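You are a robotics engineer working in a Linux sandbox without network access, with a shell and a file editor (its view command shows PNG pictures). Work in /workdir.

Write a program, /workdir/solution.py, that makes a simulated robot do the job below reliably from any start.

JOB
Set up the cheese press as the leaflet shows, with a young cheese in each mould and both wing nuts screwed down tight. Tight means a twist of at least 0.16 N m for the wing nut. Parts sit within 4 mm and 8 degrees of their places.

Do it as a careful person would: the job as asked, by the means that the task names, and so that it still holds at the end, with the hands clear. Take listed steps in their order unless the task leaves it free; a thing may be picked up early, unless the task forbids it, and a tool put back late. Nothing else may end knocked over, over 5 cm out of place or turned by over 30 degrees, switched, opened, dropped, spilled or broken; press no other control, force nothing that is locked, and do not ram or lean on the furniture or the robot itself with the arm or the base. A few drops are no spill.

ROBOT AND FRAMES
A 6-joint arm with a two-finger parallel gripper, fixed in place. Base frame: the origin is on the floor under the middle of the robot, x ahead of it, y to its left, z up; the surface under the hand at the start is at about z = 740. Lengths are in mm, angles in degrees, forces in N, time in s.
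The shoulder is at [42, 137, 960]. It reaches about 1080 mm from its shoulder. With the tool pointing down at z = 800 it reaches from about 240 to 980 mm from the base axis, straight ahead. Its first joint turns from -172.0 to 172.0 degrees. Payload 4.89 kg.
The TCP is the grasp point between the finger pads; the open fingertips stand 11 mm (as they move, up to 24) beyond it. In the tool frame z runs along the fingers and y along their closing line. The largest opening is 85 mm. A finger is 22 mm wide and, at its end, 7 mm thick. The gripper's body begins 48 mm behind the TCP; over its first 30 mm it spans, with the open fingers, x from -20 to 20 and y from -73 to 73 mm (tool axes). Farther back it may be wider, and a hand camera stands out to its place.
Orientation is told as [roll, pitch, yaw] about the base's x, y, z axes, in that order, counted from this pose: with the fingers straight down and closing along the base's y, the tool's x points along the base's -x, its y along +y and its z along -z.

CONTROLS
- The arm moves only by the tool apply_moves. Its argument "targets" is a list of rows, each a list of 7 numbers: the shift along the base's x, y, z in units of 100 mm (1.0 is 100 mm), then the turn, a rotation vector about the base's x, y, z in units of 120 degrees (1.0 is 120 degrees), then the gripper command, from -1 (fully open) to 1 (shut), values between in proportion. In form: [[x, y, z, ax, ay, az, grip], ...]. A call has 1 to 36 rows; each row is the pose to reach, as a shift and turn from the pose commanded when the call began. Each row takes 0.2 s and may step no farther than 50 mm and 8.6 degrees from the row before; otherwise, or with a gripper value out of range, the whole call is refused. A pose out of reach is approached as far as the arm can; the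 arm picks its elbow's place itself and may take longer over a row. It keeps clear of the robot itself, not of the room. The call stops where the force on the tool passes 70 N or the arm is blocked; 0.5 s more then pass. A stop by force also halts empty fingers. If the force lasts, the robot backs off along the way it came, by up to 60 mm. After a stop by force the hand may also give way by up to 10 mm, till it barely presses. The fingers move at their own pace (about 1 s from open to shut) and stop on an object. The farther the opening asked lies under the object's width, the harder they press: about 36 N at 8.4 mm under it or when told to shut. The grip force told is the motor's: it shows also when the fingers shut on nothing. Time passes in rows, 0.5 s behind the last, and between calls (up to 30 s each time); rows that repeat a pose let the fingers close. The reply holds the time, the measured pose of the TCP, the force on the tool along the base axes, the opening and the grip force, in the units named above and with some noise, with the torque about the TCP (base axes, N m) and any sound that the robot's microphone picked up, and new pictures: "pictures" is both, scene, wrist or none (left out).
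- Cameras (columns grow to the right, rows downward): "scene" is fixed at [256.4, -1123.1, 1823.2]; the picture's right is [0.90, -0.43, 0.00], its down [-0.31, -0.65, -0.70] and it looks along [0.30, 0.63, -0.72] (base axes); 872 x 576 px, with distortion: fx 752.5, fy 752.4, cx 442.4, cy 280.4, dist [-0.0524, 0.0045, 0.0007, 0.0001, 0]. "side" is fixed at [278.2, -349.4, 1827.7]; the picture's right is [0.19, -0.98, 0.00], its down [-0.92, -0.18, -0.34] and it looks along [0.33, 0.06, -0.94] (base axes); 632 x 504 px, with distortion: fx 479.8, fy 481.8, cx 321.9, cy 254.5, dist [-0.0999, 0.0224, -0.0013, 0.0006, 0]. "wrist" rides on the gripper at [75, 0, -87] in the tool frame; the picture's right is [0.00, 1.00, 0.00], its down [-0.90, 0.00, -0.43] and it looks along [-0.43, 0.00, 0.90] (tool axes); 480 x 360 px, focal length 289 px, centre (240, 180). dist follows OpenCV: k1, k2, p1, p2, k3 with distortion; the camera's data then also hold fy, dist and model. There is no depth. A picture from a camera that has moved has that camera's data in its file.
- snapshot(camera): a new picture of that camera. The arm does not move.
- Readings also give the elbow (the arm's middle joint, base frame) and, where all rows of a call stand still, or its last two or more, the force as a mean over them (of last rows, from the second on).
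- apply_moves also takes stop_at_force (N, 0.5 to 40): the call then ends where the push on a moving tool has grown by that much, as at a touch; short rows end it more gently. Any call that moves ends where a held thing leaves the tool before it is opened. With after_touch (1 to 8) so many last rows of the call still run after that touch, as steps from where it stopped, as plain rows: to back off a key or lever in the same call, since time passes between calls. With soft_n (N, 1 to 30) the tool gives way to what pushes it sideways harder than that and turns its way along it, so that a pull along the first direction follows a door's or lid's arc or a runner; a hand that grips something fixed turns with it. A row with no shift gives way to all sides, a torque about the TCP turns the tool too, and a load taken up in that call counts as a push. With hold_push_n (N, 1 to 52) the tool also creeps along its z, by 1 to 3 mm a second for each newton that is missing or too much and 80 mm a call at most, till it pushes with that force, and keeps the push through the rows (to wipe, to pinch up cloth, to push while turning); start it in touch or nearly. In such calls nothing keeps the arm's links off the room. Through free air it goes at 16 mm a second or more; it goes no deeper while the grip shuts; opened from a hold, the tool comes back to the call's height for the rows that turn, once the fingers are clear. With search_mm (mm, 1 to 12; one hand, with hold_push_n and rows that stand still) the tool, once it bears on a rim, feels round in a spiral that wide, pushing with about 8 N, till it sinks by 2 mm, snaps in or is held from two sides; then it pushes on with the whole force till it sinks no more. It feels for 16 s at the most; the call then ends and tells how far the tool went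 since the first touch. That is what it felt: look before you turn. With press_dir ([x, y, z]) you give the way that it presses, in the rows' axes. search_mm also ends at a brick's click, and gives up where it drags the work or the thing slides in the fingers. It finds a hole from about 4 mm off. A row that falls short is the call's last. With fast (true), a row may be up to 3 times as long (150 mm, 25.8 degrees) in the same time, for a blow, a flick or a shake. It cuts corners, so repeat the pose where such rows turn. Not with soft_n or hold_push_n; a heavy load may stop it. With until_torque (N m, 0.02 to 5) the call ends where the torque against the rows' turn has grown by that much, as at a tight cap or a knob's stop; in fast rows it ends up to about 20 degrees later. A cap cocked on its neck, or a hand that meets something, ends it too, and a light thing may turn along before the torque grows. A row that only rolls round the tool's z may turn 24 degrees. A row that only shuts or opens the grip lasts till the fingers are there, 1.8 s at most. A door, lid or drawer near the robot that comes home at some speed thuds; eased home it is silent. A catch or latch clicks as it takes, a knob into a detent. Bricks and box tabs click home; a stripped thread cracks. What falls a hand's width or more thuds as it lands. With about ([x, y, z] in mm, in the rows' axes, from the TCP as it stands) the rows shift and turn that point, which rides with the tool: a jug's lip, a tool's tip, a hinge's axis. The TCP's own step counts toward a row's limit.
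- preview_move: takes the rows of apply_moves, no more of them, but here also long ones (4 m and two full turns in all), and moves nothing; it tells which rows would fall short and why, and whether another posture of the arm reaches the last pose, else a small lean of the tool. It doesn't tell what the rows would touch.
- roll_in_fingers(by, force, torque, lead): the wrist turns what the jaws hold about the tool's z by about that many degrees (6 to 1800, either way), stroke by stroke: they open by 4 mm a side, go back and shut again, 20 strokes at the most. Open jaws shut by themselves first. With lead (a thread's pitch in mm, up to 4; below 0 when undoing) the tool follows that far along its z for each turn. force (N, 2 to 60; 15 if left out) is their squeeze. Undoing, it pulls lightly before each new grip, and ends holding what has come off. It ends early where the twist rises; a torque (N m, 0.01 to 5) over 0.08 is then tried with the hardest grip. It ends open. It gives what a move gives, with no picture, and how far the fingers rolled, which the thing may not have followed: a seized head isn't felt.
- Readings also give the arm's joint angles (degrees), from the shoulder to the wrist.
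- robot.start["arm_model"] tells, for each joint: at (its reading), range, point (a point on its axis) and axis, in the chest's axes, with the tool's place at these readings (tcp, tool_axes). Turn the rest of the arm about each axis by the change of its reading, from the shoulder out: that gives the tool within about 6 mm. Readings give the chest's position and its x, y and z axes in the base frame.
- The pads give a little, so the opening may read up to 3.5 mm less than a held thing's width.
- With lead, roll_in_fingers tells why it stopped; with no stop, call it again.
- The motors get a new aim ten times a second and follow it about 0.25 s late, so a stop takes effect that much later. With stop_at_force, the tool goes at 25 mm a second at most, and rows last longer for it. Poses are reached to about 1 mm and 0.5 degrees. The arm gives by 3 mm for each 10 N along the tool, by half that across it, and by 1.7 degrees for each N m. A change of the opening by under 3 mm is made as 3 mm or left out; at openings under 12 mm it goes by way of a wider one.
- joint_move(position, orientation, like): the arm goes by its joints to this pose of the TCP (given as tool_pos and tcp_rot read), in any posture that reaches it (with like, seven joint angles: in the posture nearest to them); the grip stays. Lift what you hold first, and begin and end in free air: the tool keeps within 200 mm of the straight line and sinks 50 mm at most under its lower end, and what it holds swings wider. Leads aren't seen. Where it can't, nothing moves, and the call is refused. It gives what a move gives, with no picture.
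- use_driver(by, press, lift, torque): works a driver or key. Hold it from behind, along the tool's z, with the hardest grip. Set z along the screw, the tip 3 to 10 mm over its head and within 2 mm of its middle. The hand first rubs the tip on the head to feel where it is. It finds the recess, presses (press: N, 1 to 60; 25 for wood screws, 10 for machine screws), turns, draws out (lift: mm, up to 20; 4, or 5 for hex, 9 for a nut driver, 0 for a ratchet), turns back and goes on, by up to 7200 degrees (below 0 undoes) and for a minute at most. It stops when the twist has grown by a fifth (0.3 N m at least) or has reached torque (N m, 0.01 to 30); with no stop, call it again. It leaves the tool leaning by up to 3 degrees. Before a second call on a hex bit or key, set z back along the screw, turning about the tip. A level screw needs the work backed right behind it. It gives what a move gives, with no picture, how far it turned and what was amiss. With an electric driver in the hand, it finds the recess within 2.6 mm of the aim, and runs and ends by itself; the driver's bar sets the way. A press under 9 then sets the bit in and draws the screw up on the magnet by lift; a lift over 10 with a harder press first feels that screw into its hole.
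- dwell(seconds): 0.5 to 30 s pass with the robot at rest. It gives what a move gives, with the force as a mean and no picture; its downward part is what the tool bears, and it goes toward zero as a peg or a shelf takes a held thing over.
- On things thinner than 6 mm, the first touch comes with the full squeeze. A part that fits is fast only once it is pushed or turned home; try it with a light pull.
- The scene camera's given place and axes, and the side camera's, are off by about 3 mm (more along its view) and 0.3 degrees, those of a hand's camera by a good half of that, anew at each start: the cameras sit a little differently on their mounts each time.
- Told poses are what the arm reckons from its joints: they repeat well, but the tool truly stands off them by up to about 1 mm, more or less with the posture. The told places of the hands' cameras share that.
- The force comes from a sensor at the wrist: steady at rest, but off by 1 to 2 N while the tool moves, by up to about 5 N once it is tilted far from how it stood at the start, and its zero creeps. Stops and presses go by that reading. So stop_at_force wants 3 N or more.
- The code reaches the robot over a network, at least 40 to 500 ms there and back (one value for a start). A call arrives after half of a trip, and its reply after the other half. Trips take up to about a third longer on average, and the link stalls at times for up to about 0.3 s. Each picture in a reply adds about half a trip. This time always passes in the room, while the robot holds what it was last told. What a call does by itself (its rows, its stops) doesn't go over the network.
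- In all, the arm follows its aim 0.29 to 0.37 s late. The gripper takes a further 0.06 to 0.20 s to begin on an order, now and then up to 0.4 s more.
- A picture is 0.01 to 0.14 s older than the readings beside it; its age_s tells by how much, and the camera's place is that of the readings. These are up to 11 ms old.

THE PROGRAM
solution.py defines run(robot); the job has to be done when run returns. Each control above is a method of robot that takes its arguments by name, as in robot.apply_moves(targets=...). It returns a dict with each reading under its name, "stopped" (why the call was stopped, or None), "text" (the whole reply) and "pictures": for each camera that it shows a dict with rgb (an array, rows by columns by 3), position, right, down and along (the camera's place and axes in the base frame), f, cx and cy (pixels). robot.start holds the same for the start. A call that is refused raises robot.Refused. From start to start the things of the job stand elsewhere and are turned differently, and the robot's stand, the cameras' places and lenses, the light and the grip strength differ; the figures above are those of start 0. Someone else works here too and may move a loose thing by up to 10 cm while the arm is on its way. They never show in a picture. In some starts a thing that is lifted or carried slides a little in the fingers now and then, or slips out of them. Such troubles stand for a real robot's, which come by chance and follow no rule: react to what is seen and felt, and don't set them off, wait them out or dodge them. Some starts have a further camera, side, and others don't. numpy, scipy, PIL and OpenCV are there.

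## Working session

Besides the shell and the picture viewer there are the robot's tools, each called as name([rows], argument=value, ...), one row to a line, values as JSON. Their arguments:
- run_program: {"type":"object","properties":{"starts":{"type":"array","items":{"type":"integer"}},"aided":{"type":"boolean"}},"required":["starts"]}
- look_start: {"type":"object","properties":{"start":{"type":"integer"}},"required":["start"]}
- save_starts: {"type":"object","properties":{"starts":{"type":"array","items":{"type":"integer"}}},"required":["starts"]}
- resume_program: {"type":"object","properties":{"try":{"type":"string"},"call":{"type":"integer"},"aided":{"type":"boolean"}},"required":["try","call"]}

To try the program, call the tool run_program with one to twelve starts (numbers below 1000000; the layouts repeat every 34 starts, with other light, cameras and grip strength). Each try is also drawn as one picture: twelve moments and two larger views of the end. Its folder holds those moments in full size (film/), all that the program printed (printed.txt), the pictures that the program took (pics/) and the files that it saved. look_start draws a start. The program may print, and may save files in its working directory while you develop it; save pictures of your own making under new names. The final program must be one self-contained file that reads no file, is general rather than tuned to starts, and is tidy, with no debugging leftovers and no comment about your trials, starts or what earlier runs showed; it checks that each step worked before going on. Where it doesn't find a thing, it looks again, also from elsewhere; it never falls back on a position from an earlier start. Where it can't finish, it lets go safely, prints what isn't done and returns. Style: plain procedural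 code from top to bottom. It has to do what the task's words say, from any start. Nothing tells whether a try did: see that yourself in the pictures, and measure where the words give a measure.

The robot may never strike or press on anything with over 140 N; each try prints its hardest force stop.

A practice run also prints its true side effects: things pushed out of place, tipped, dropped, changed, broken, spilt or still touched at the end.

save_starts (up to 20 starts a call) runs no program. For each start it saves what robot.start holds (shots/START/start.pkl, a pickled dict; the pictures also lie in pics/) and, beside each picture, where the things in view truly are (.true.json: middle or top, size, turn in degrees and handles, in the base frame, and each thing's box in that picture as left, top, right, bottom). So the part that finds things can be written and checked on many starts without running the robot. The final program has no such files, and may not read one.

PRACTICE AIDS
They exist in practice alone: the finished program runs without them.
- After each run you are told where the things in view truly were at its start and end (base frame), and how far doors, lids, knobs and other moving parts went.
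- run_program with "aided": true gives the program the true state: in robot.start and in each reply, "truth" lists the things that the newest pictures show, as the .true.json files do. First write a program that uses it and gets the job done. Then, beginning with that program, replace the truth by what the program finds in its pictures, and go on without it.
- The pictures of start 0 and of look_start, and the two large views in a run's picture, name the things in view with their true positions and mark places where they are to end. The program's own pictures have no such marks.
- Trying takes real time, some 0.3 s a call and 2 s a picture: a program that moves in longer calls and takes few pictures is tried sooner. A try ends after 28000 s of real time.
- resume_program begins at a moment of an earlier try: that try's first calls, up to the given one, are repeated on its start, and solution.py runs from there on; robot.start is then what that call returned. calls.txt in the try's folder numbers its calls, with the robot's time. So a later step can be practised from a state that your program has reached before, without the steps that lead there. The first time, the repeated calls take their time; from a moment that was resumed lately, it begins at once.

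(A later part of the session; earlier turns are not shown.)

View /workdir/dev/m0.png

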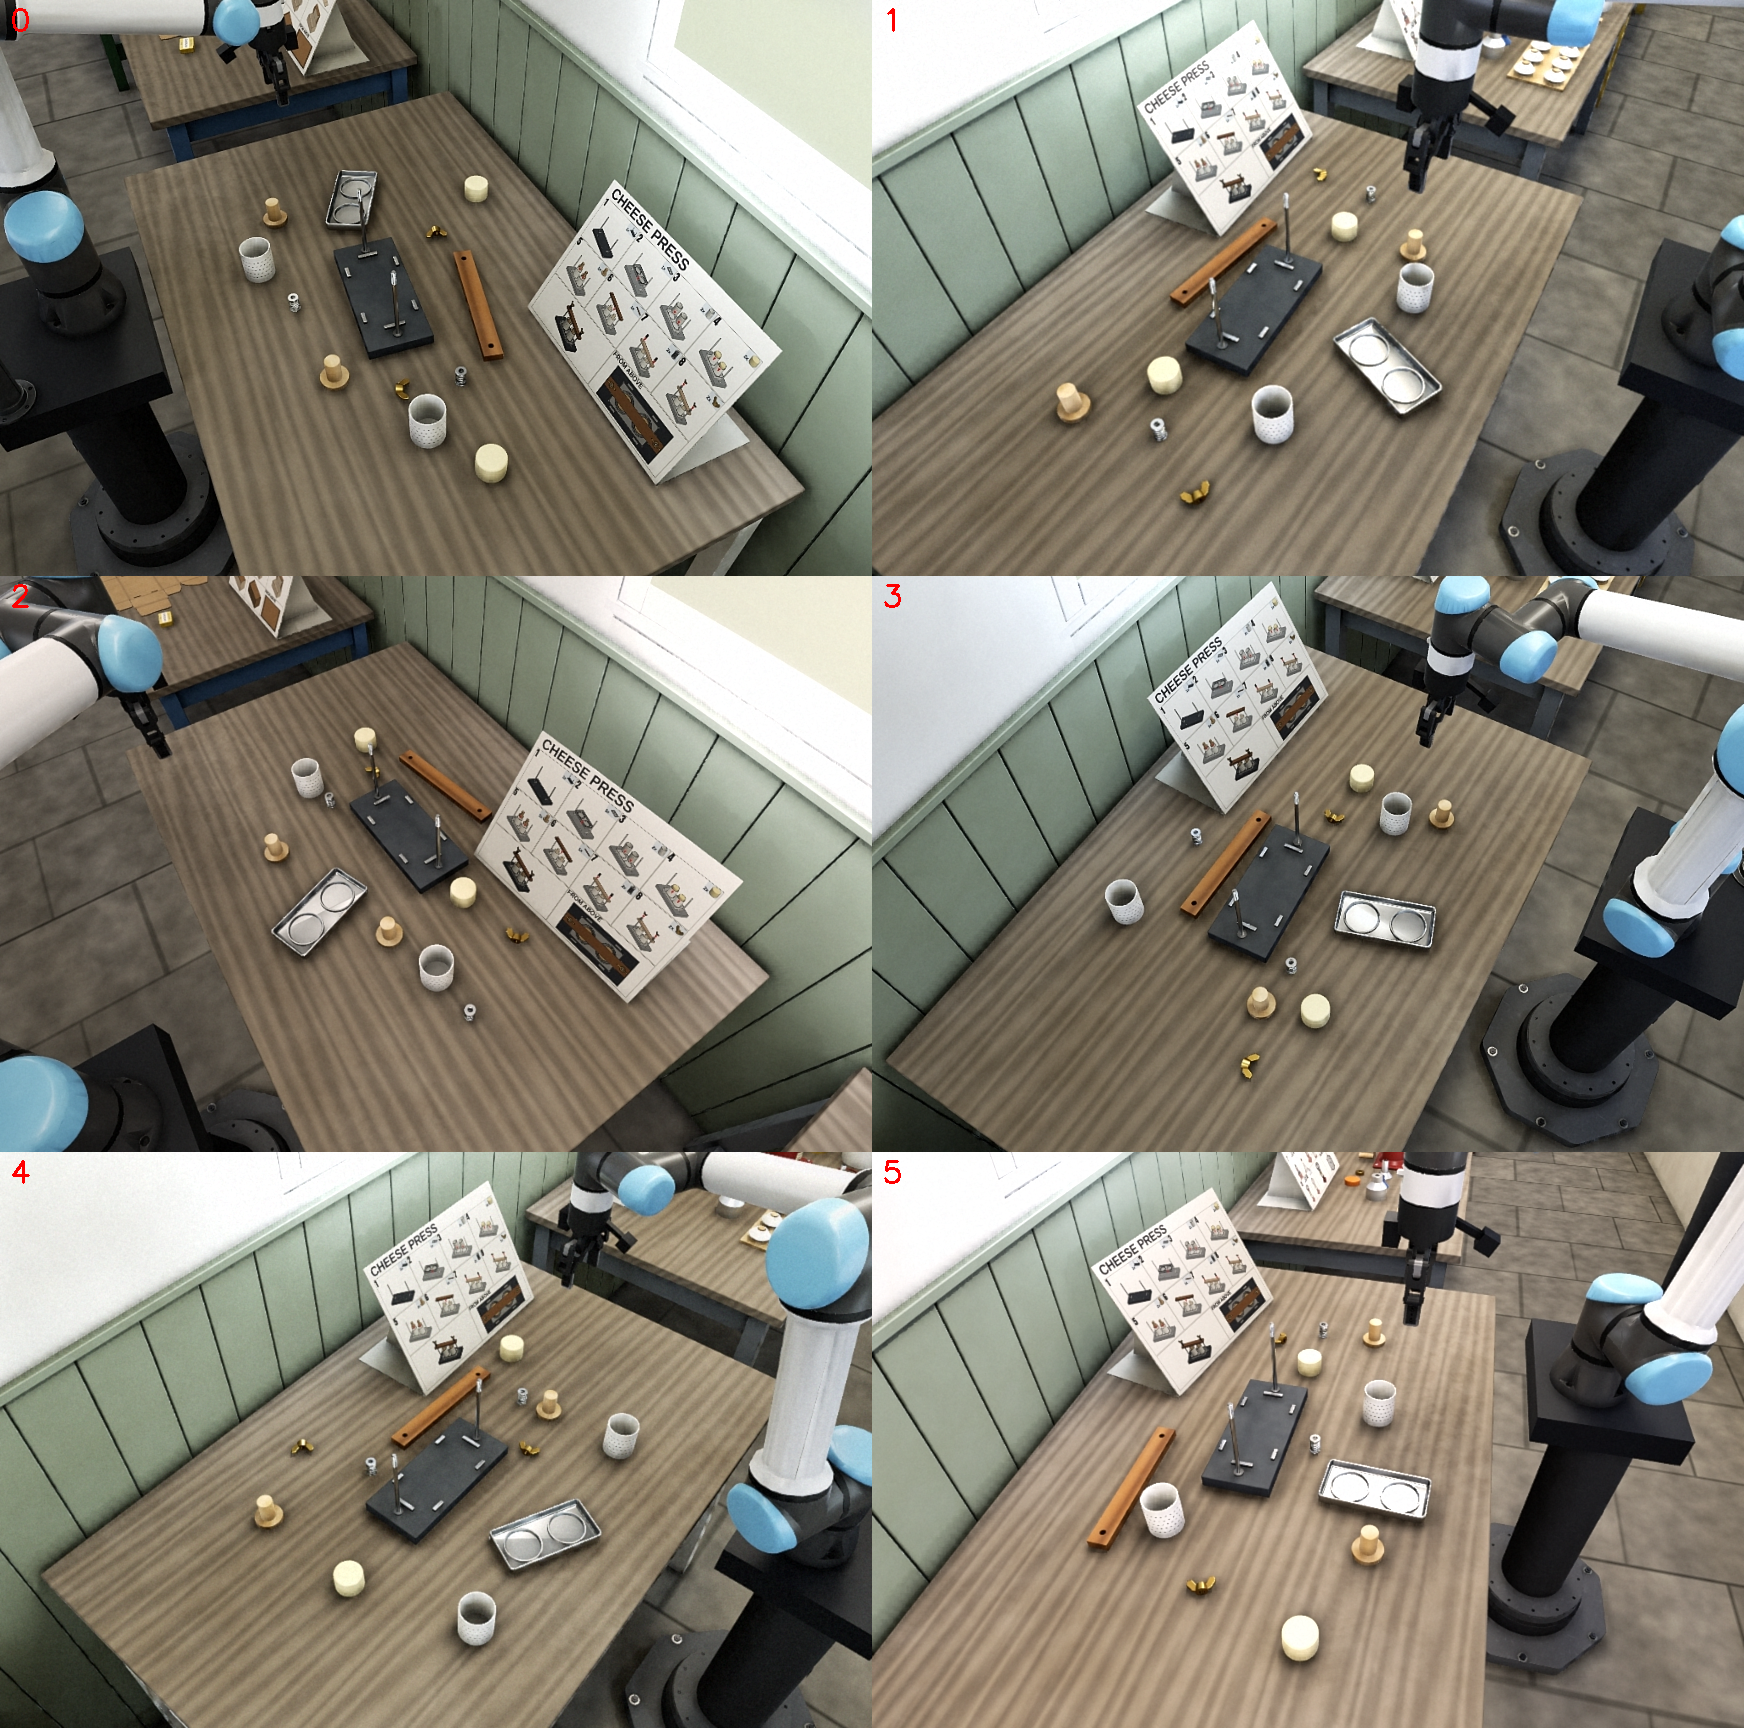

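View /workdir/dev/m6.png

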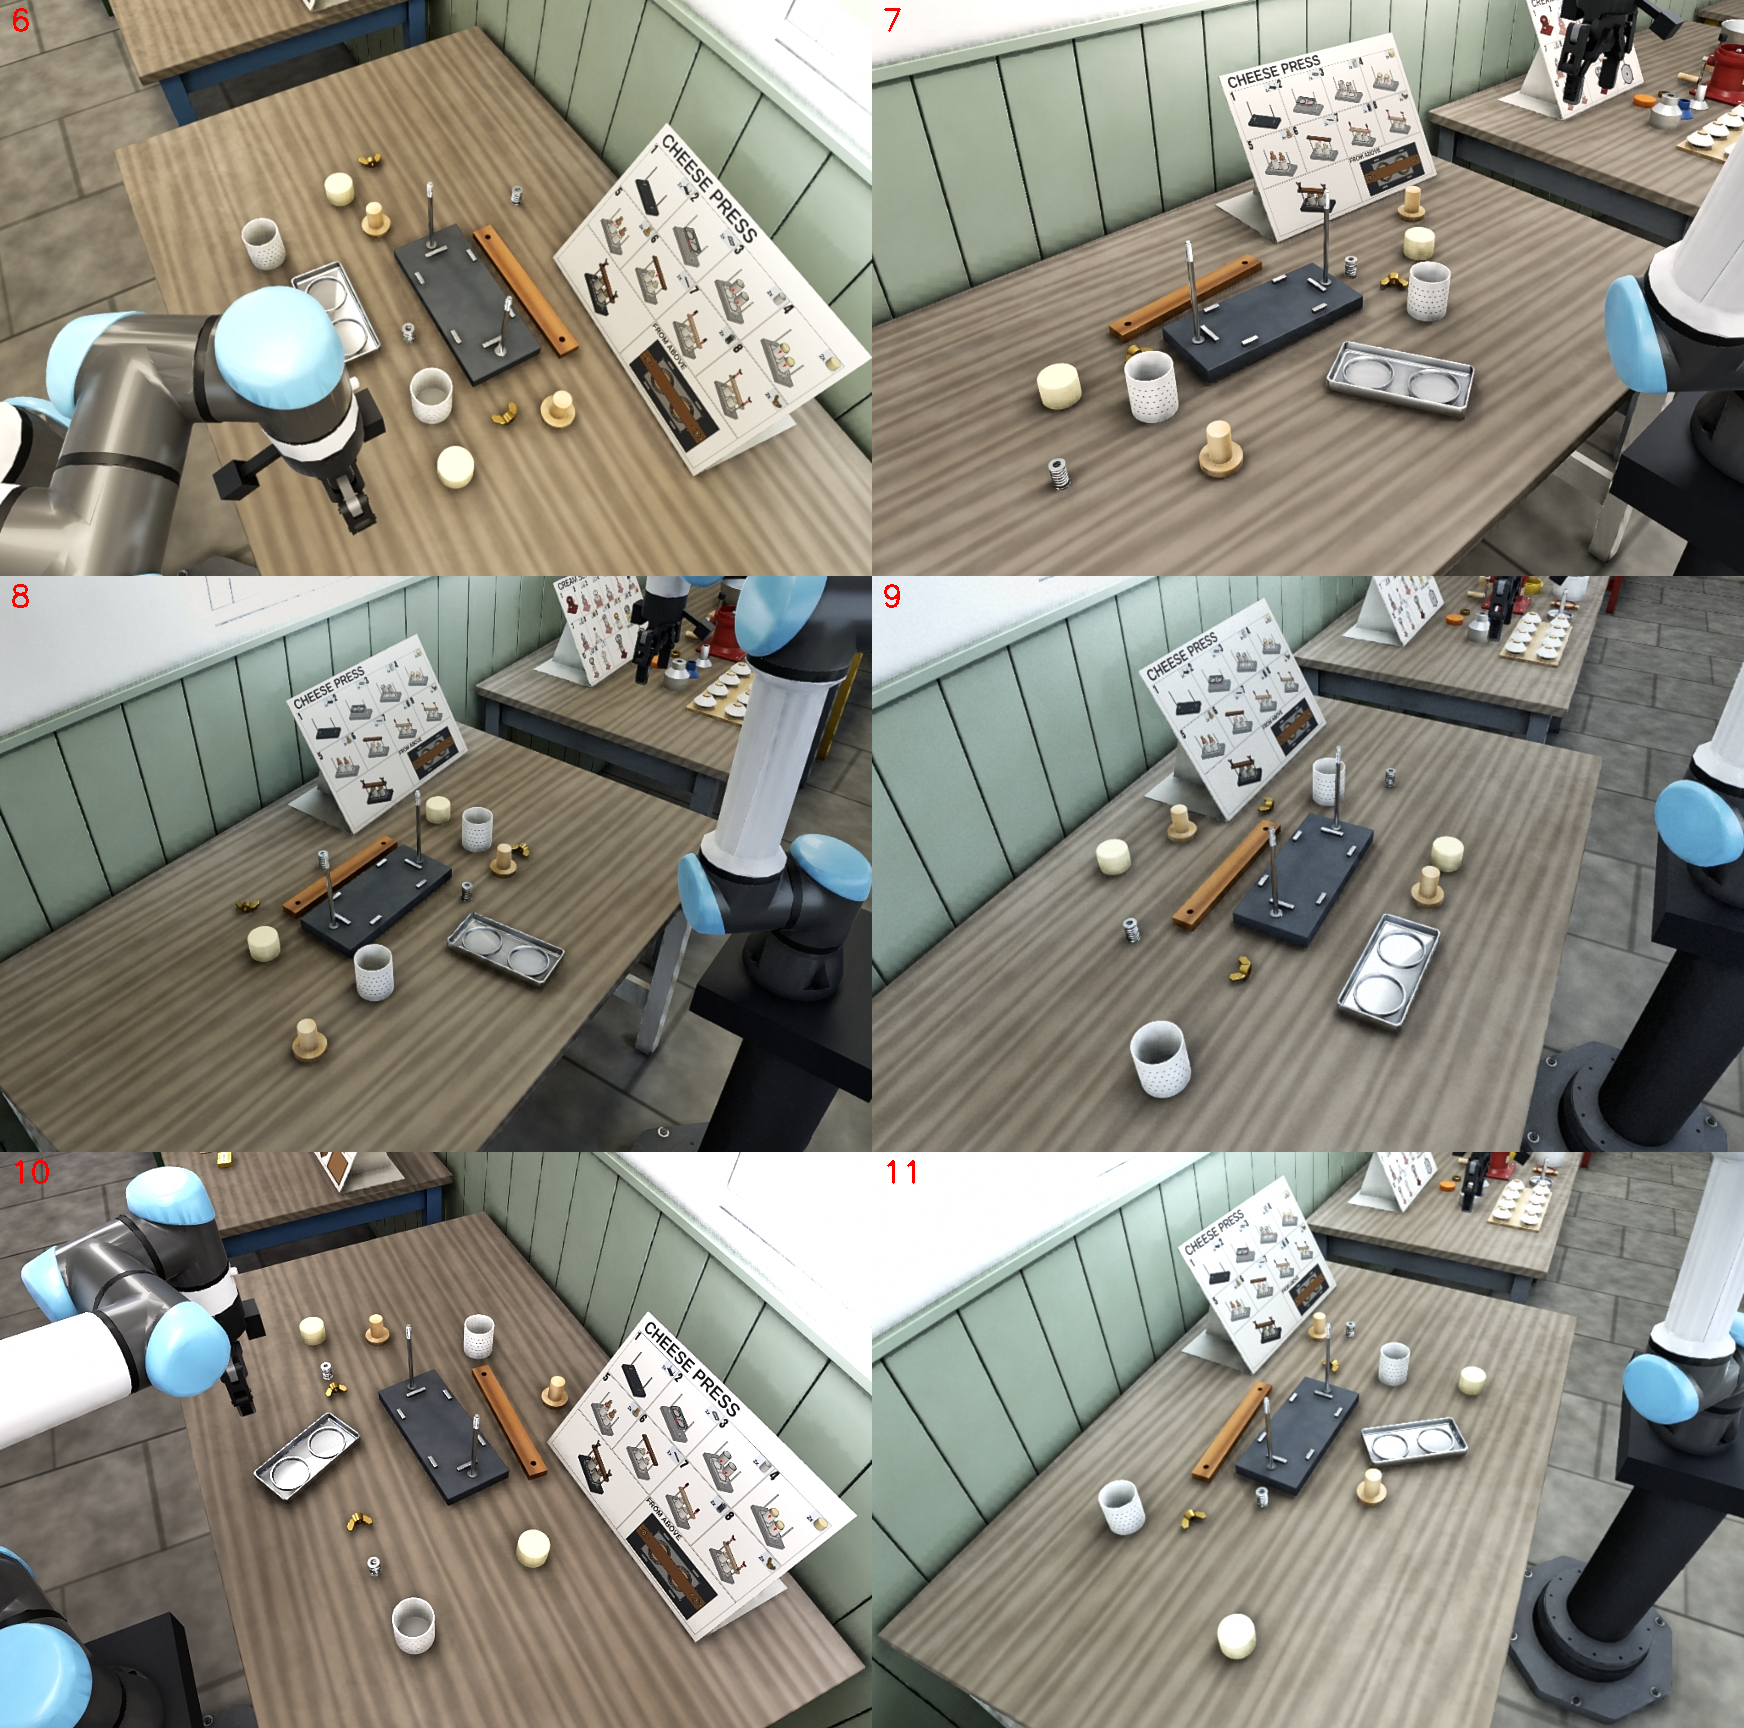

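```bash
cd /workdir; cat > dev/base.py <<'E'
import numpy as np, cv2, pickle
from scipy.spatial.transform import Rotation as Rot
R0=np.diag([-1.,1.,-1.])
def rpy(r,p,y): return Rot.from_euler('xyz',[r,p,y],degrees=True).as_matrix()@R0
class A: pass
S=A()
def note(r):
    S.last=r; S.p=np.array(r['tool_pos'],float); S.R=rpy(*r['tcp_rot']); return r
def init(robot):
    S.robot=robot; note(robot.start); S.g=-1.0; S.n=0
def gcmd(w): return float(np.clip(1-2*w/85.,-1,1))
def rows_to(p,R,g,step=40,ang=7,p0=None,Rs=None):
    d=np.array(p,float)-S.p; rv=Rot.from_matrix(R@S.R.T).as_rotvec(degrees=True)
    n=int(max(1,np.ceil(np.linalg.norm(d)/step),np.ceil(np.linalg.norm(rv)/ang)))
    return [list(d*k/n/100)+list(rv*k/n/120)+[g] for k in range(1,n+1)]
def go(p,R=None,w=None,step=40,ang=7,hold=1,**kw):
    R=S.R if R is None else R
    if w is not None: S.g=gcmd(w)
    while True:
        rows=rows_to(p,R,S.g,step,ang)
        if len(rows)+hold<=36:
            return note(S.robot.apply_moves(targets=rows+[rows[-1]]*hold,**kw))
        r=note(S.robot.apply_moves(targets=rows[:30],**{k:v for k,v in kw.items() if k!='pictures'}))
        if r['stopped']: return r
def snap(name,cam='wrist'):
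    r=S.robot.snapshot(camera=cam)
    d=dict(r['pictures'][cam]); d['tool_pos']=S.p.copy(); d['R']=S.R.copy(); d['opening']=S.last['opening']; d['truth']=r.get('truth')
    pickle.dump(d,open(f'x_{name}.pkl','wb')); cv2.imwrite(f'x_{name}.png',d['rgb'][:,:,::-1]); return d
def things(robot,name): return [t for t in robot.start['truth'] if t['name']==name]
E
cat > dev/e1.py <<'E'
def campose(target,dist,az,pitch):
    R=rpy(0,pitch,az); al=R@np.array([-0.4305,0,0.9026]); c=np.array(target)-al*dist
    return c-R@np.array([75,0,-87.]),R
def run(robot):
    init(robot)
    print(robot.start['truth'])
    T=robot.start['truth']
    if isinstance(T,dict): T=T['things']
    go([560,-200,1060])
    for i,(t,d) in enumerate([([810,-560,880],380),([830,-470,930],200),([820,-660,930],200),([790,-470,820],220),([770,-650,820],220)]):
        p,R=campose(t,d,-10,-30)
        r=go(p,R); print(r['text']); snap(f'leaf{i}')
    go([560,-300,1060],rpy(0,0,0))
    k=0
    for t in T:
        c=np.array(t['centre']); k+=1
        if t['name'] in('cheese press leaflet',): continue
        up=np.array([c[0],c[1],1060.]); go(up,rpy(0,0,0))
        z=t['foot_top_z'][1]+40
        go([c[0]-10,c[1],z]); snap(f'{k}_a'); go(up)
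E
cat dev/base.py dev/e1.py > solution.py; python3 - <<'E'
import json
for s in range(34):
  for c in ('scene','side','wrist'):
    for t in json.load(open(f'/workdir/shots/{s}/pics/000_{c}.true.json'))['things']:
        if 'leaf' in t['name']: print(s,c,t)
E
```

```text
4 scene {'name': 'cheese press leaflet', 'centre': [930.0, -75.0, 873.0], 'size': [420.0, 193.0, 265.0], 'yaw': -89.0, 'tilt': 0, 'foot_top_z': [740.0, 1005.0], 'box': [358, 29, 534, 246]}
4 side {'name': 'cheese press leaflet', 'centre': [930.0, -75.0, 873.0], 'size': [420.0, 193.0, 265.0], 'yaw': -89.0, 'tilt': 0, 'foot_top_z': [740.0, 1005.0], 'box': [353, 43, 573, 182]}
4 wrist {'name': 'cheese press leaflet', 'centre': [930.0, -75.0, 873.0], 'size': [420.0, 193.0, 265.0], 'yaw': -89.0, 'tilt': 0, 'foot_top_z': [740.0, 1005.0], 'box': [102, 233, 405, 360]}
20 scene {'name': 'cheese press leaflet', 'centre': [887.0, -14.0, 873.0], 'size': [420.0, 193.0, 265.0], 'yaw': -91.0, 'tilt': 0, 'foot_top_z': [740.0, 1005.0], 'box': [295, 39, 485, 248]}
20 side {'name': 'cheese press leaflet', 'centre': [887.0, -14.0, 873.0], 'size': [420.0, 193.0, 265.0], 'yaw': -91.0, 'tilt': 0, 'foot_top_z': [740.0, 1005.0], 'box': [66, 311, 289, 413]}
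20 wrist {'name': 'cheese press leaflet', 'centre': [887.0, -14.0, 873.0], 'size': [420.0, 193.0, 265.0], 'yaw': -91.0, 'tilt': 0, 'foot_top_z': [740.0, 1005.0], 'box': [91, 225, 374, 360]}
```

```bash
cd /workdir; python3 - <<'E'
import pickle,numpy as np,cv2
d=pickle.load(open('shots/0/start.pkl','rb'))['pictures']['scene']
def bp(u,v,z):
    K=np.array([[d['f'],0,d['cx']],[0,d['fy'],d['cy']],[0,0,1]])
    x,y=cv2.undistortPoints(np.array([[[u,v]]],float),K,d['dist'])[0,0]
    r=d['along']+x*d['right']+y*d['down']; return d['position']+r*(z-d['position'][2])/r[2]
for a in [(613,180,1005),(782,350,1005),(657,484,740),(528,308,740),(126,176,740),(447,93,740),(804,488,740)]: print(bp(*a))
E
```

```text
[ 969.99614455 -315.4622892  1005.        ]
[ 968.40380685 -735.07653331 1005.        ]
[ 821.77109272 -732.12001966  740.        ]
[ 824.22400285 -314.60773488  740.        ]
[183.33763804 449.77786499 740.        ]
[1014.58504536  443.27806281  740.        ]
[1030.82910311 -842.36425826  740.        ]
```

```bash
cd /workdir; python3 - <<'E'
s=open('dev/e1.py').read()
a=s.index("    for i,(t,d)"); b=s.index("        r=go(p,R)")
s=s[:a]+"""    def lf(u,v): return [823+146*v,-315-418*u,740+265*v]
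    for i,(t,d) in enumerate([(lf(.5,.62),380),(lf(.15,.8),170),(lf(.5,.8),170),(lf(.8,.8),170),(lf(.8,.55),170),(lf(.5,.55),170),(lf(.15,.55),170),(lf(.25,.28),190),(lf(.75,.28),190)]):
        p,R=campose(t,d,0,-30)
"""+s[b:]
open('dev/e1.py','w').write(s)
E
cat dev/base.py dev/e1.py > solution.py
```

```text
(no output)
```

run_program(starts=[0], aided=true)

```text
start 0: the program ran to its end; ended at 113 s after 72 calls; force stops 0; side effects: none; picture: runs/003_start0/film.png
truly, at the start (base frame, mm): cheese press slate middle [581.0, -173.0, 834.0], turned -97.0 degrees; whey tray middle [635.0, 123.0, 750.0], turned -119.0 degrees; cheese mould middle [388.0, 3.0, 775.0], turned 64.0 degrees; young cheese middle [893.0, 26.0, 760.0], turned -47.0 degrees; beech follower middle [462.0, 140.0, 768.0], turned -154.0 degrees; press spring middle [421.0, -122.0, 756.0], turned 176.0 degrees; cheese mould middle [534.0, -489.0, 775.0], turned -130.0 degrees; young cheese middle [596.0, -595.0, 760.0], turned 113.0 degrees; beech follower middle [432.0, -317.0, 768.0], turned -32.0 degrees; press spring middle [631.0, -418.0, 756.0], turned -22.0 degrees; oak press bar middle [741.0, -268.0, 748.0], turned -105.0 degrees; wing nut middle [755.0, -56.0, 749.0], turned -19.0 degrees; wing nut middle [530.0, -394.0, 749.0], turned 63.0 degrees
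truly, at the end (base frame, mm): cheese press slate middle [581.0, -173.0, 834.0], turned -97.0 degrees; whey tray middle [635.0, 123.0, 750.0], turned -119.0 degrees; cheese mould middle [388.0, 3.0, 775.0], turned 64.0 degrees; young cheese middle [893.0, 26.0, 760.0], turned -47.0 degrees; beech follower middle [462.0, 140.0, 768.0], turned -154.0 degrees; press spring middle [421.0, -122.0, 756.0], turned 176.0 degrees; cheese mould middle [534.0, -489.0, 775.0], turned -130.0 degrees; young cheese middle [596.0, -595.0, 760.0], turned 113.0 degrees; beech follower middle [432.0, -317.0, 768.0], turned -32.0 degrees; press spring middle [631.0, -418.0, 756.0], turned -22.0 degrees; oak press bar middle [741.0, -268.0, 748.0], turned -105.0 degrees; wing nut middle [755.0, -56.0, 749.0], turned -19.0 degrees; wing nut middle [530.0, -394.0, 749.0], turned 63.0 degrees
ched as far as the arm can: row 1 (row 1: joint 3 at its end (1 is at the shoulder); short by 31.0 mm and 0.0 degrees)
joints allow a turn about the tool's z of: [210.0, -130.0]
chest position: [0.1, 0.0, 959.9]
chest axes: [[1.0, 0.0, 0.0], [0.0, 1.0, 0.0], [0.0, 0.0, 1.0]]
time_s: 11.8
tool_pos: [902.7, -525.3, 1004.8]
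tcp_rot: [-0.2, -30.6, 0.0]
contact_force: [0.1, 2.3, 0.2]
torque: [-0.24, -0.02, -0.11]
opening: 85.3
finger_force: 0.0
joint angles: [-44.7, 74.2, 0.0, 1.1, 98.2, 69.1, -40.5]
elbow: [355.0, -283.0, 1075.9]
out of reach, approached as far as the arm can: row 1 (row 1: joint 3 at its end (1 is at the shoulder); short by 28.0 mm and 0.0 degrees)
joints allow a turn about the tool's z of: [210.0, -130.0]
chest position: [0.1, 0.0, 959.9]
chest axes: [[1.0, 0.0, 0.0], [0.0, 1.0, 0.0], [0.0, 0.0, 1.0]]
time_s: 13.3
tool_pos: [871.8, -524.3, 944.4]
tcp_rot: [-0.2, -29.7, 0.2]
contact_force: [0.6, 1.8, 0.2]
torque: [-0.18, 0.04, -0.07]
opening: 85.3
finger_force: 0.0
joint angles: [-46.0, 61.8, 0.0, 34.6, 118.1, 69.2, -42.1]
elbow: [325.1, -265.0, 1161.1]
joints allow a turn about the tool's z of: [210.0, -130.0]
chest position: [0.1, 0.0, 959.9]
chest axes: [[1.0, 0.0, 0.0], [0.0, 1.0, 0.0], [0.0, 0.0, 1.0]]
time_s: 15.1
tool_pos: [871.7, -377.6, 944.2]
tcp_rot: [0.2, -30.4, -0.2]
contact_force: [0.5, 1.5, 0.4]
torque: [-0.15, 0.03, -0.05]
opening: 85.3
finger_force: 0.0
joint angles: [-38.6, 47.9, 0.0, 62.1, 134.5, 71.5, -34.4]
elbow: [311.2, -191.0, 1245.0]
joints allow a turn about the tool's z of: [210.0, -140.0]
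chest position: [0.1, 0.0, 959.9]
chest axes: [[1.0, 0.0001, 0.0], [-0.0001, 1.0, 0.0], [0.0, 0.0, 1.0]]
time_s: 16.7
tool_pos: [815.9, -419.7, 884.0]
tcp_rot: [0.1, -29.9, -0.1]
contact_force: [0.5, 2.0, 0.5]
torque: [-0.22, 0.05, -0.1]
opening: 85.3
finger_force: 0.0
joint angles: [-43.6, 47.8, 0.0, 71.3, 141.6, 69.9, -39.4]
elbow: [293.1, -211.9, 1246.2]
joints allow a turn about the tool's z of: [210.0, -130.0]
chest position: [0.1, 0.0, 959.9]
chest axes: [[1.0, -0.0001, 0.0], [0.0001, 1.0, 0.0], [0.0, 0.0, 1.0]]
time_s: 18.9
tool_pos: [816.0, -628.1, 883.9]
tcp_rot: [0.1, -29.8, -0.1]
contact_force: [0.6, 2.2, 0.4]
torque: [-0.25, 0.06, -0.09]
opening: 85.3
finger_force: 0.1
joint angles: [-53.3, 70.1, 0.0, 26.2, 115.1, 66.5, -49.3]
elbow: [304.0, -315.8, 1105.1]
joints allow a turn about the tool's z of: [220.0, -120.0]
chest position: [0.1, 0.0, 959.9]
chest axes: [[1.0, -0.0001, 0.0], [0.0001, 1.0, 0.0], [0.0, 0.0, 1.0]]
```

```bash
cd /workdir; ls runs/003_start0 runs/003_start0/*/ | head -120; head -c 1500 runs/003_start0/printed.txt; cd runs/003_start0; python3 - <<'E'
import cv2,numpy as np
ims=[cv2.imread(f'x_leaf{i}.png')[::-1,::-1] for i in range(9)]
ims=[cv2.resize(i,None,fx=1.3,fy=1.3,interpolation=cv2.INTER_CUBIC) for i in ims]
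cv2.imwrite('/workdir/dev/v.png',np.vstack([np.hstack(ims[i:i+3]) for i in (0,3,6)]))
E
```

```text
runs/003_start0:
calls.txt
film
film.png
pics
printed.txt
solution.py
x_10_a.pkl
x_10_a.png
x_11_a.pkl
x_11_a.png
x_12_a.pkl
x_12_a.png
x_13_a.pkl
x_13_a.png
x_1_a.pkl
x_1_a.png
x_2_a.pkl
x_2_a.png
x_3_a.pkl
x_3_a.png
x_4_a.pkl
x_4_a.png
x_5_a.pkl
x_5_a.png
x_6_a.pkl
x_6_a.png
x_7_a.pkl
x_7_a.png
x_8_a.pkl
x_8_a.png
x_9_a.pkl
x_9_a.png
x_leaf0.pkl
x_leaf0.png
x_leaf1.pkl
x_leaf1.png
x_leaf2.pkl
x_leaf2.png
x_leaf3.pkl
x_leaf3.png
x_leaf4.pkl
x_leaf4.png
x_leaf5.pkl
x_leaf5.png
x_leaf6.pkl
x_leaf6.png
x_leaf7.pkl
x_leaf7.png
x_leaf8.pkl
x_leaf8.png

runs/003_start0/film/:
00_0s.png
01_11s.png
02_17s.png
03_30s.png
04_37s.png
05_53s.png
06_59s.png
07_73s.png
08_80s.png
09_93s.png
10_100s.png
11_113s.png

runs/003_start0/pics/:
000_scene.json
000_scene.png
000_side.json
000_side.png
000_wrist.json
000_wrist.png
004_wrist.json
004_wrist.png
006_wrist.json
006_wrist.png
008_wrist.json
008_wrist.png
011_wrist.json
011_wrist.png
013_wrist.json
013_wrist.png
015_wrist.json
015_wrist.png
017_wrist.json
017_wrist.png
020_wrist.json
020_wrist.png
022_wrist.json
022_wrist.png
027_wrist.json
027_wrist.png
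032_wrist.json
032_wrist.png
037_wrist.json
037_wrist.png
042_wrist.json
042_wrist.png
047_wrist.json
047_wrist.png
052_wrist.json
052_wrist.png
057_wrist.json
057_wrist.png
062_wrist.json
062_wrist.png
067_wrist.json
067_wrist.png
072_wrist.json
072_wrist.png
077_wrist.json
077_wrist.png
082_wrist.json
082_wrist.png
087_wrist.json
087_wrist.png
[{'name': 'cheese press slate', 'centre': [581.0, -173.0, 834.0], 'size': [280.0, 124.0, 188.0], 'yaw': -97.0, 'tilt': 0, 'foot_top_z': [740.0, 928.0]}, {'name': 'whey tray', 'centre': [635.0, 123.0, 750.0], 'size': [186.0, 90.0, 20.0], 'yaw': -119.0, 'tilt': 0, 'foot_top_z': [740.0, 760.0]}, {'name': 'cheese mould', 'centre': [388.0, 3.0, 775.0], 'size': [61.0, 61.0, 70.0], 'yaw': 64.0, 'tilt': 0, 'foot_top_z': [740.0, 810.0]}, {'name': 'young cheese', 'centre': [893.0, 26.0, 760.0], 'size': [52.0, 52.0, 40.0], 'yaw': -47.0, 'tilt': 0, 'foot_top_z': [740.0, 780.0]}, {'name': 'beech follower', 'centre': [462.0, 140.0, 768.0], 'size': [52.0, 52.0, 56.0], 'yaw': -154.0, 'tilt': 0, 'foot_top_z': [740.0, 796.0]}, {'name': 'press spring', 'centre': [421.0, -122.0, 756.0], 'size': [20.0, 20.0, 32.0], 'yaw': 176.0, 'tilt': 0, 'foot_top_z': [740.0, 772.0]}, {'name': 'cheese mould', 'centre': [534.0, -489.0, 775.0], 'size': [61.0, 61.0, 70.0], 'yaw': -130.0, 'tilt': 0, 'foot_top_z': [740.0, 810.0]}, {'name': 'young cheese', 'centre': [596.0, -595.0, 760.0], 'size': [52.0, 52.0, 40.0], 'yaw': 113.0, 'tilt': 0, 'foot_top_z': [740.0, 780.0]}, {'name': 'beech follower', 'centre': [432.0, -317.0, 768.0], 'size': [52.0, 52.0, 56.0], 'yaw': -32.0, 'tilt': 0, 'foot_top_z': [740.0, 796.0]}, {'name': 'press spring', 'centre': [631.0, -418.0, 756.0], 'size': [20.0, 20.0, 32.0], 'yaw': -22.0, 'tilt': 0, 'foot_top_z': [740.0, 772.0]}, {'name': 'oak press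 bar', 'centre': [741.0, -268.0, 748.0], 'si
```

View /workdir/dev/v.png

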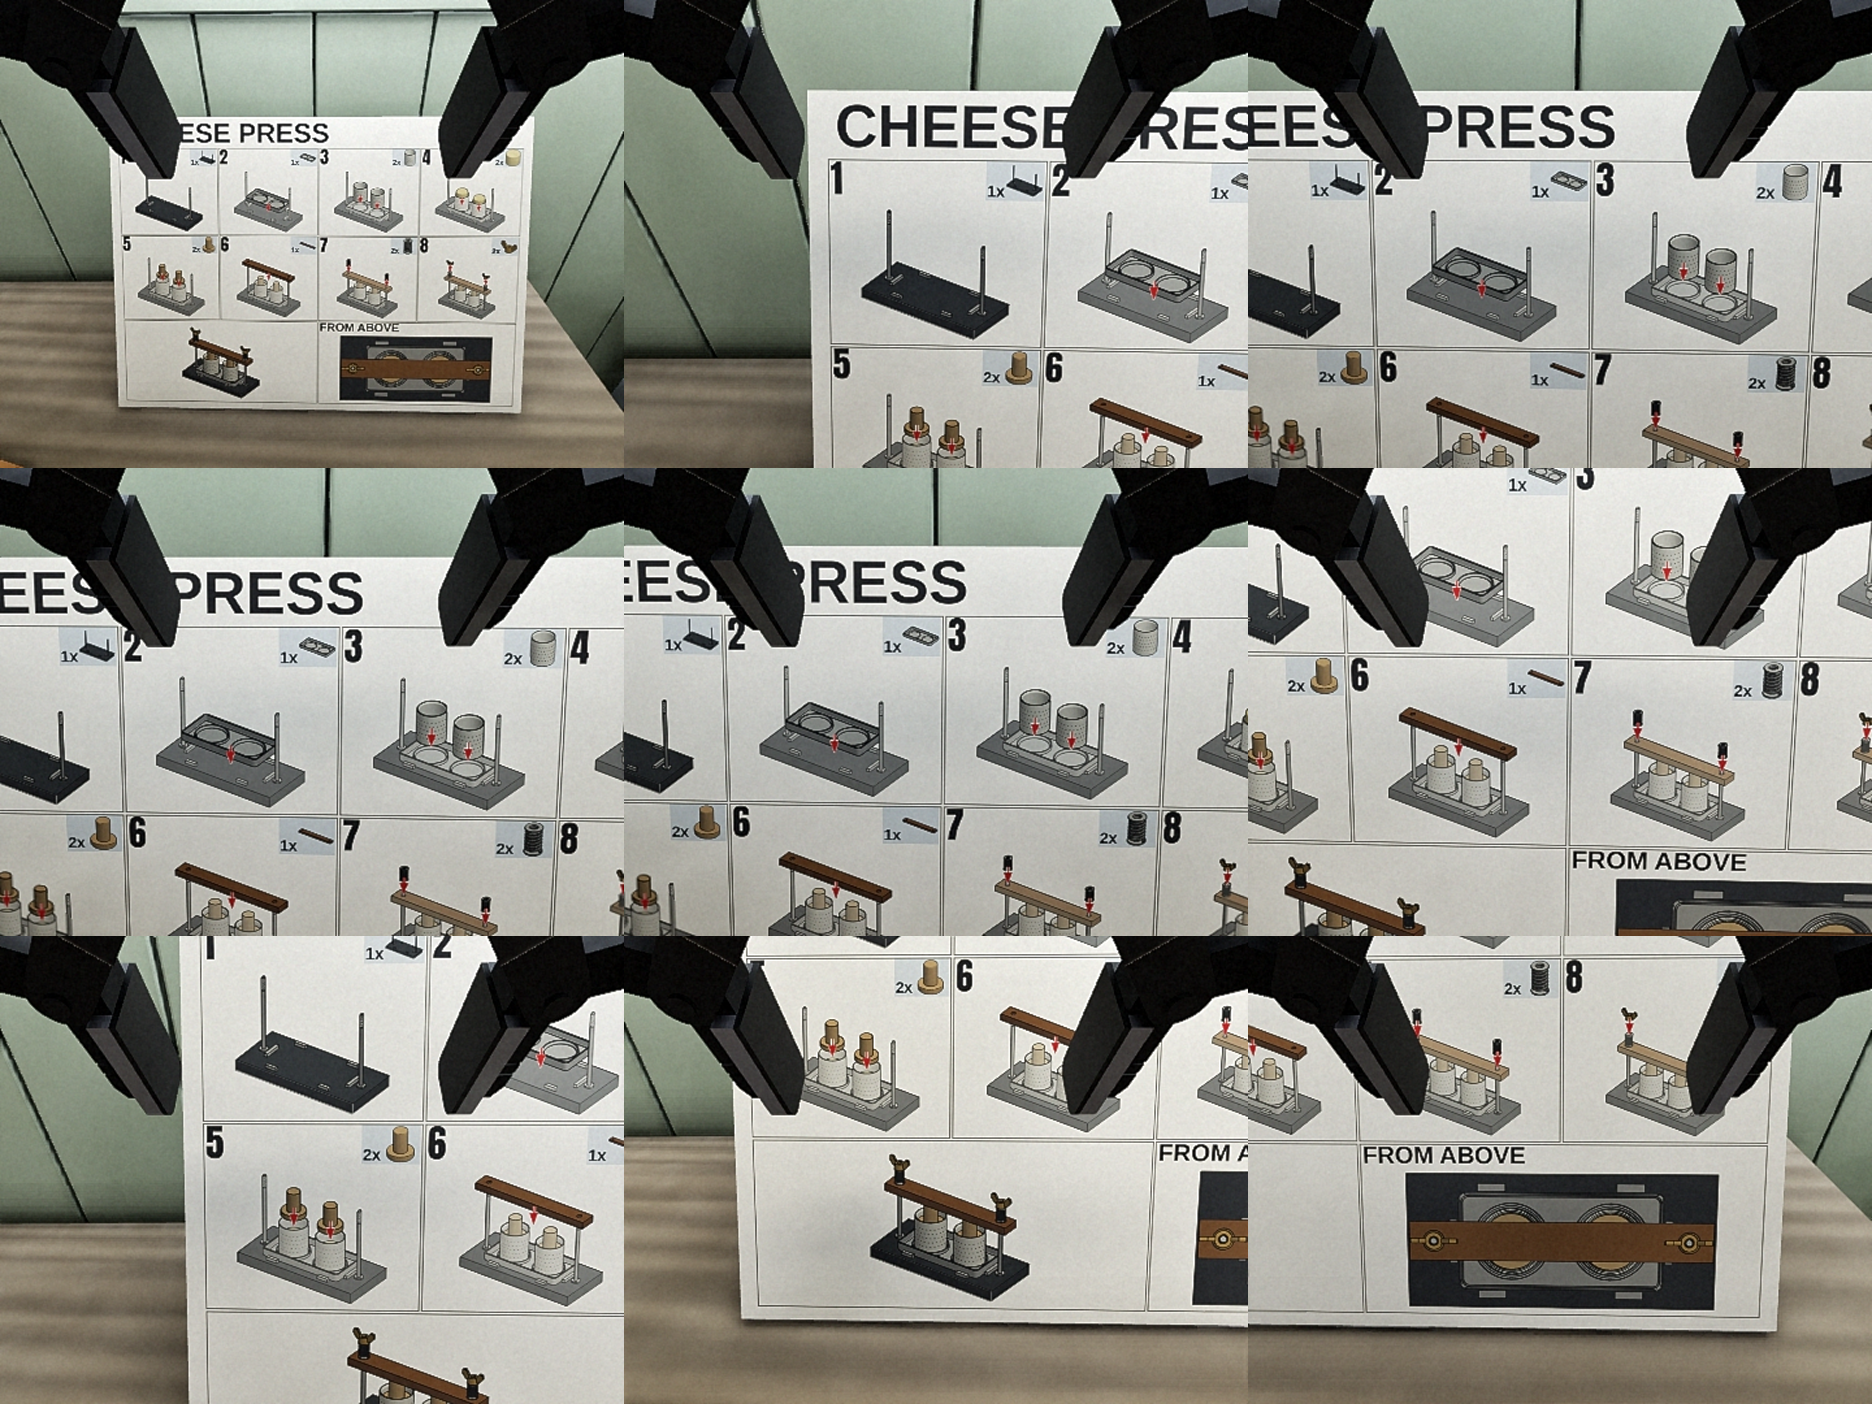

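```bash
cd /workdir/runs/003_start0; python3 - <<'E'
import cv2,numpy as np
ims=[cv2.imread(f'x_{i}_a.png')[::-1,::-1] for i in (1,2,3,4,5,6,11,12,13)]
ims=[cv2.resize(i,None,fx=1.3,fy=1.3,interpolation=cv2.INTER_CUBIC) for i in ims]
cv2.imwrite('/workdir/dev/v.png',np.vstack([np.hstack(ims[i:i+3]) for i in (0,3,6)]))
E
head -30 calls.txt | cut -c1-250
```

```text
1 3.0 s apply_moves
2 5.7 s apply_moves
3 5.7 s snapshot
4 8.1 s apply_moves
5 8.2 s snapshot
6 9.7 s apply_moves
7 9.8 s snapshot
8 10.7 s apply_moves
9 10.8 s snapshot
10 11.8 s apply_moves
11 11.8 s snapshot
12 13.3 s apply_moves
13 13.3 s snapshot
14 15.1 s apply_moves
15 15.1 s snapshot
16 16.7 s apply_moves
17 16.8 s snapshot
18 18.9 s apply_moves
19 19.0 s snapshot
20 22.3 s apply_moves
21 24.1 s apply_moves
22 25.6 s apply_moves
23 25.6 s snapshot
24 27.2 s apply_moves
25 29.7 s apply_moves
26 32.0 s apply_moves
27 32.1 s snapshot
28 34.5 s apply_moves
29 36.8 s apply_moves
30 38.9 s apply_moves
```

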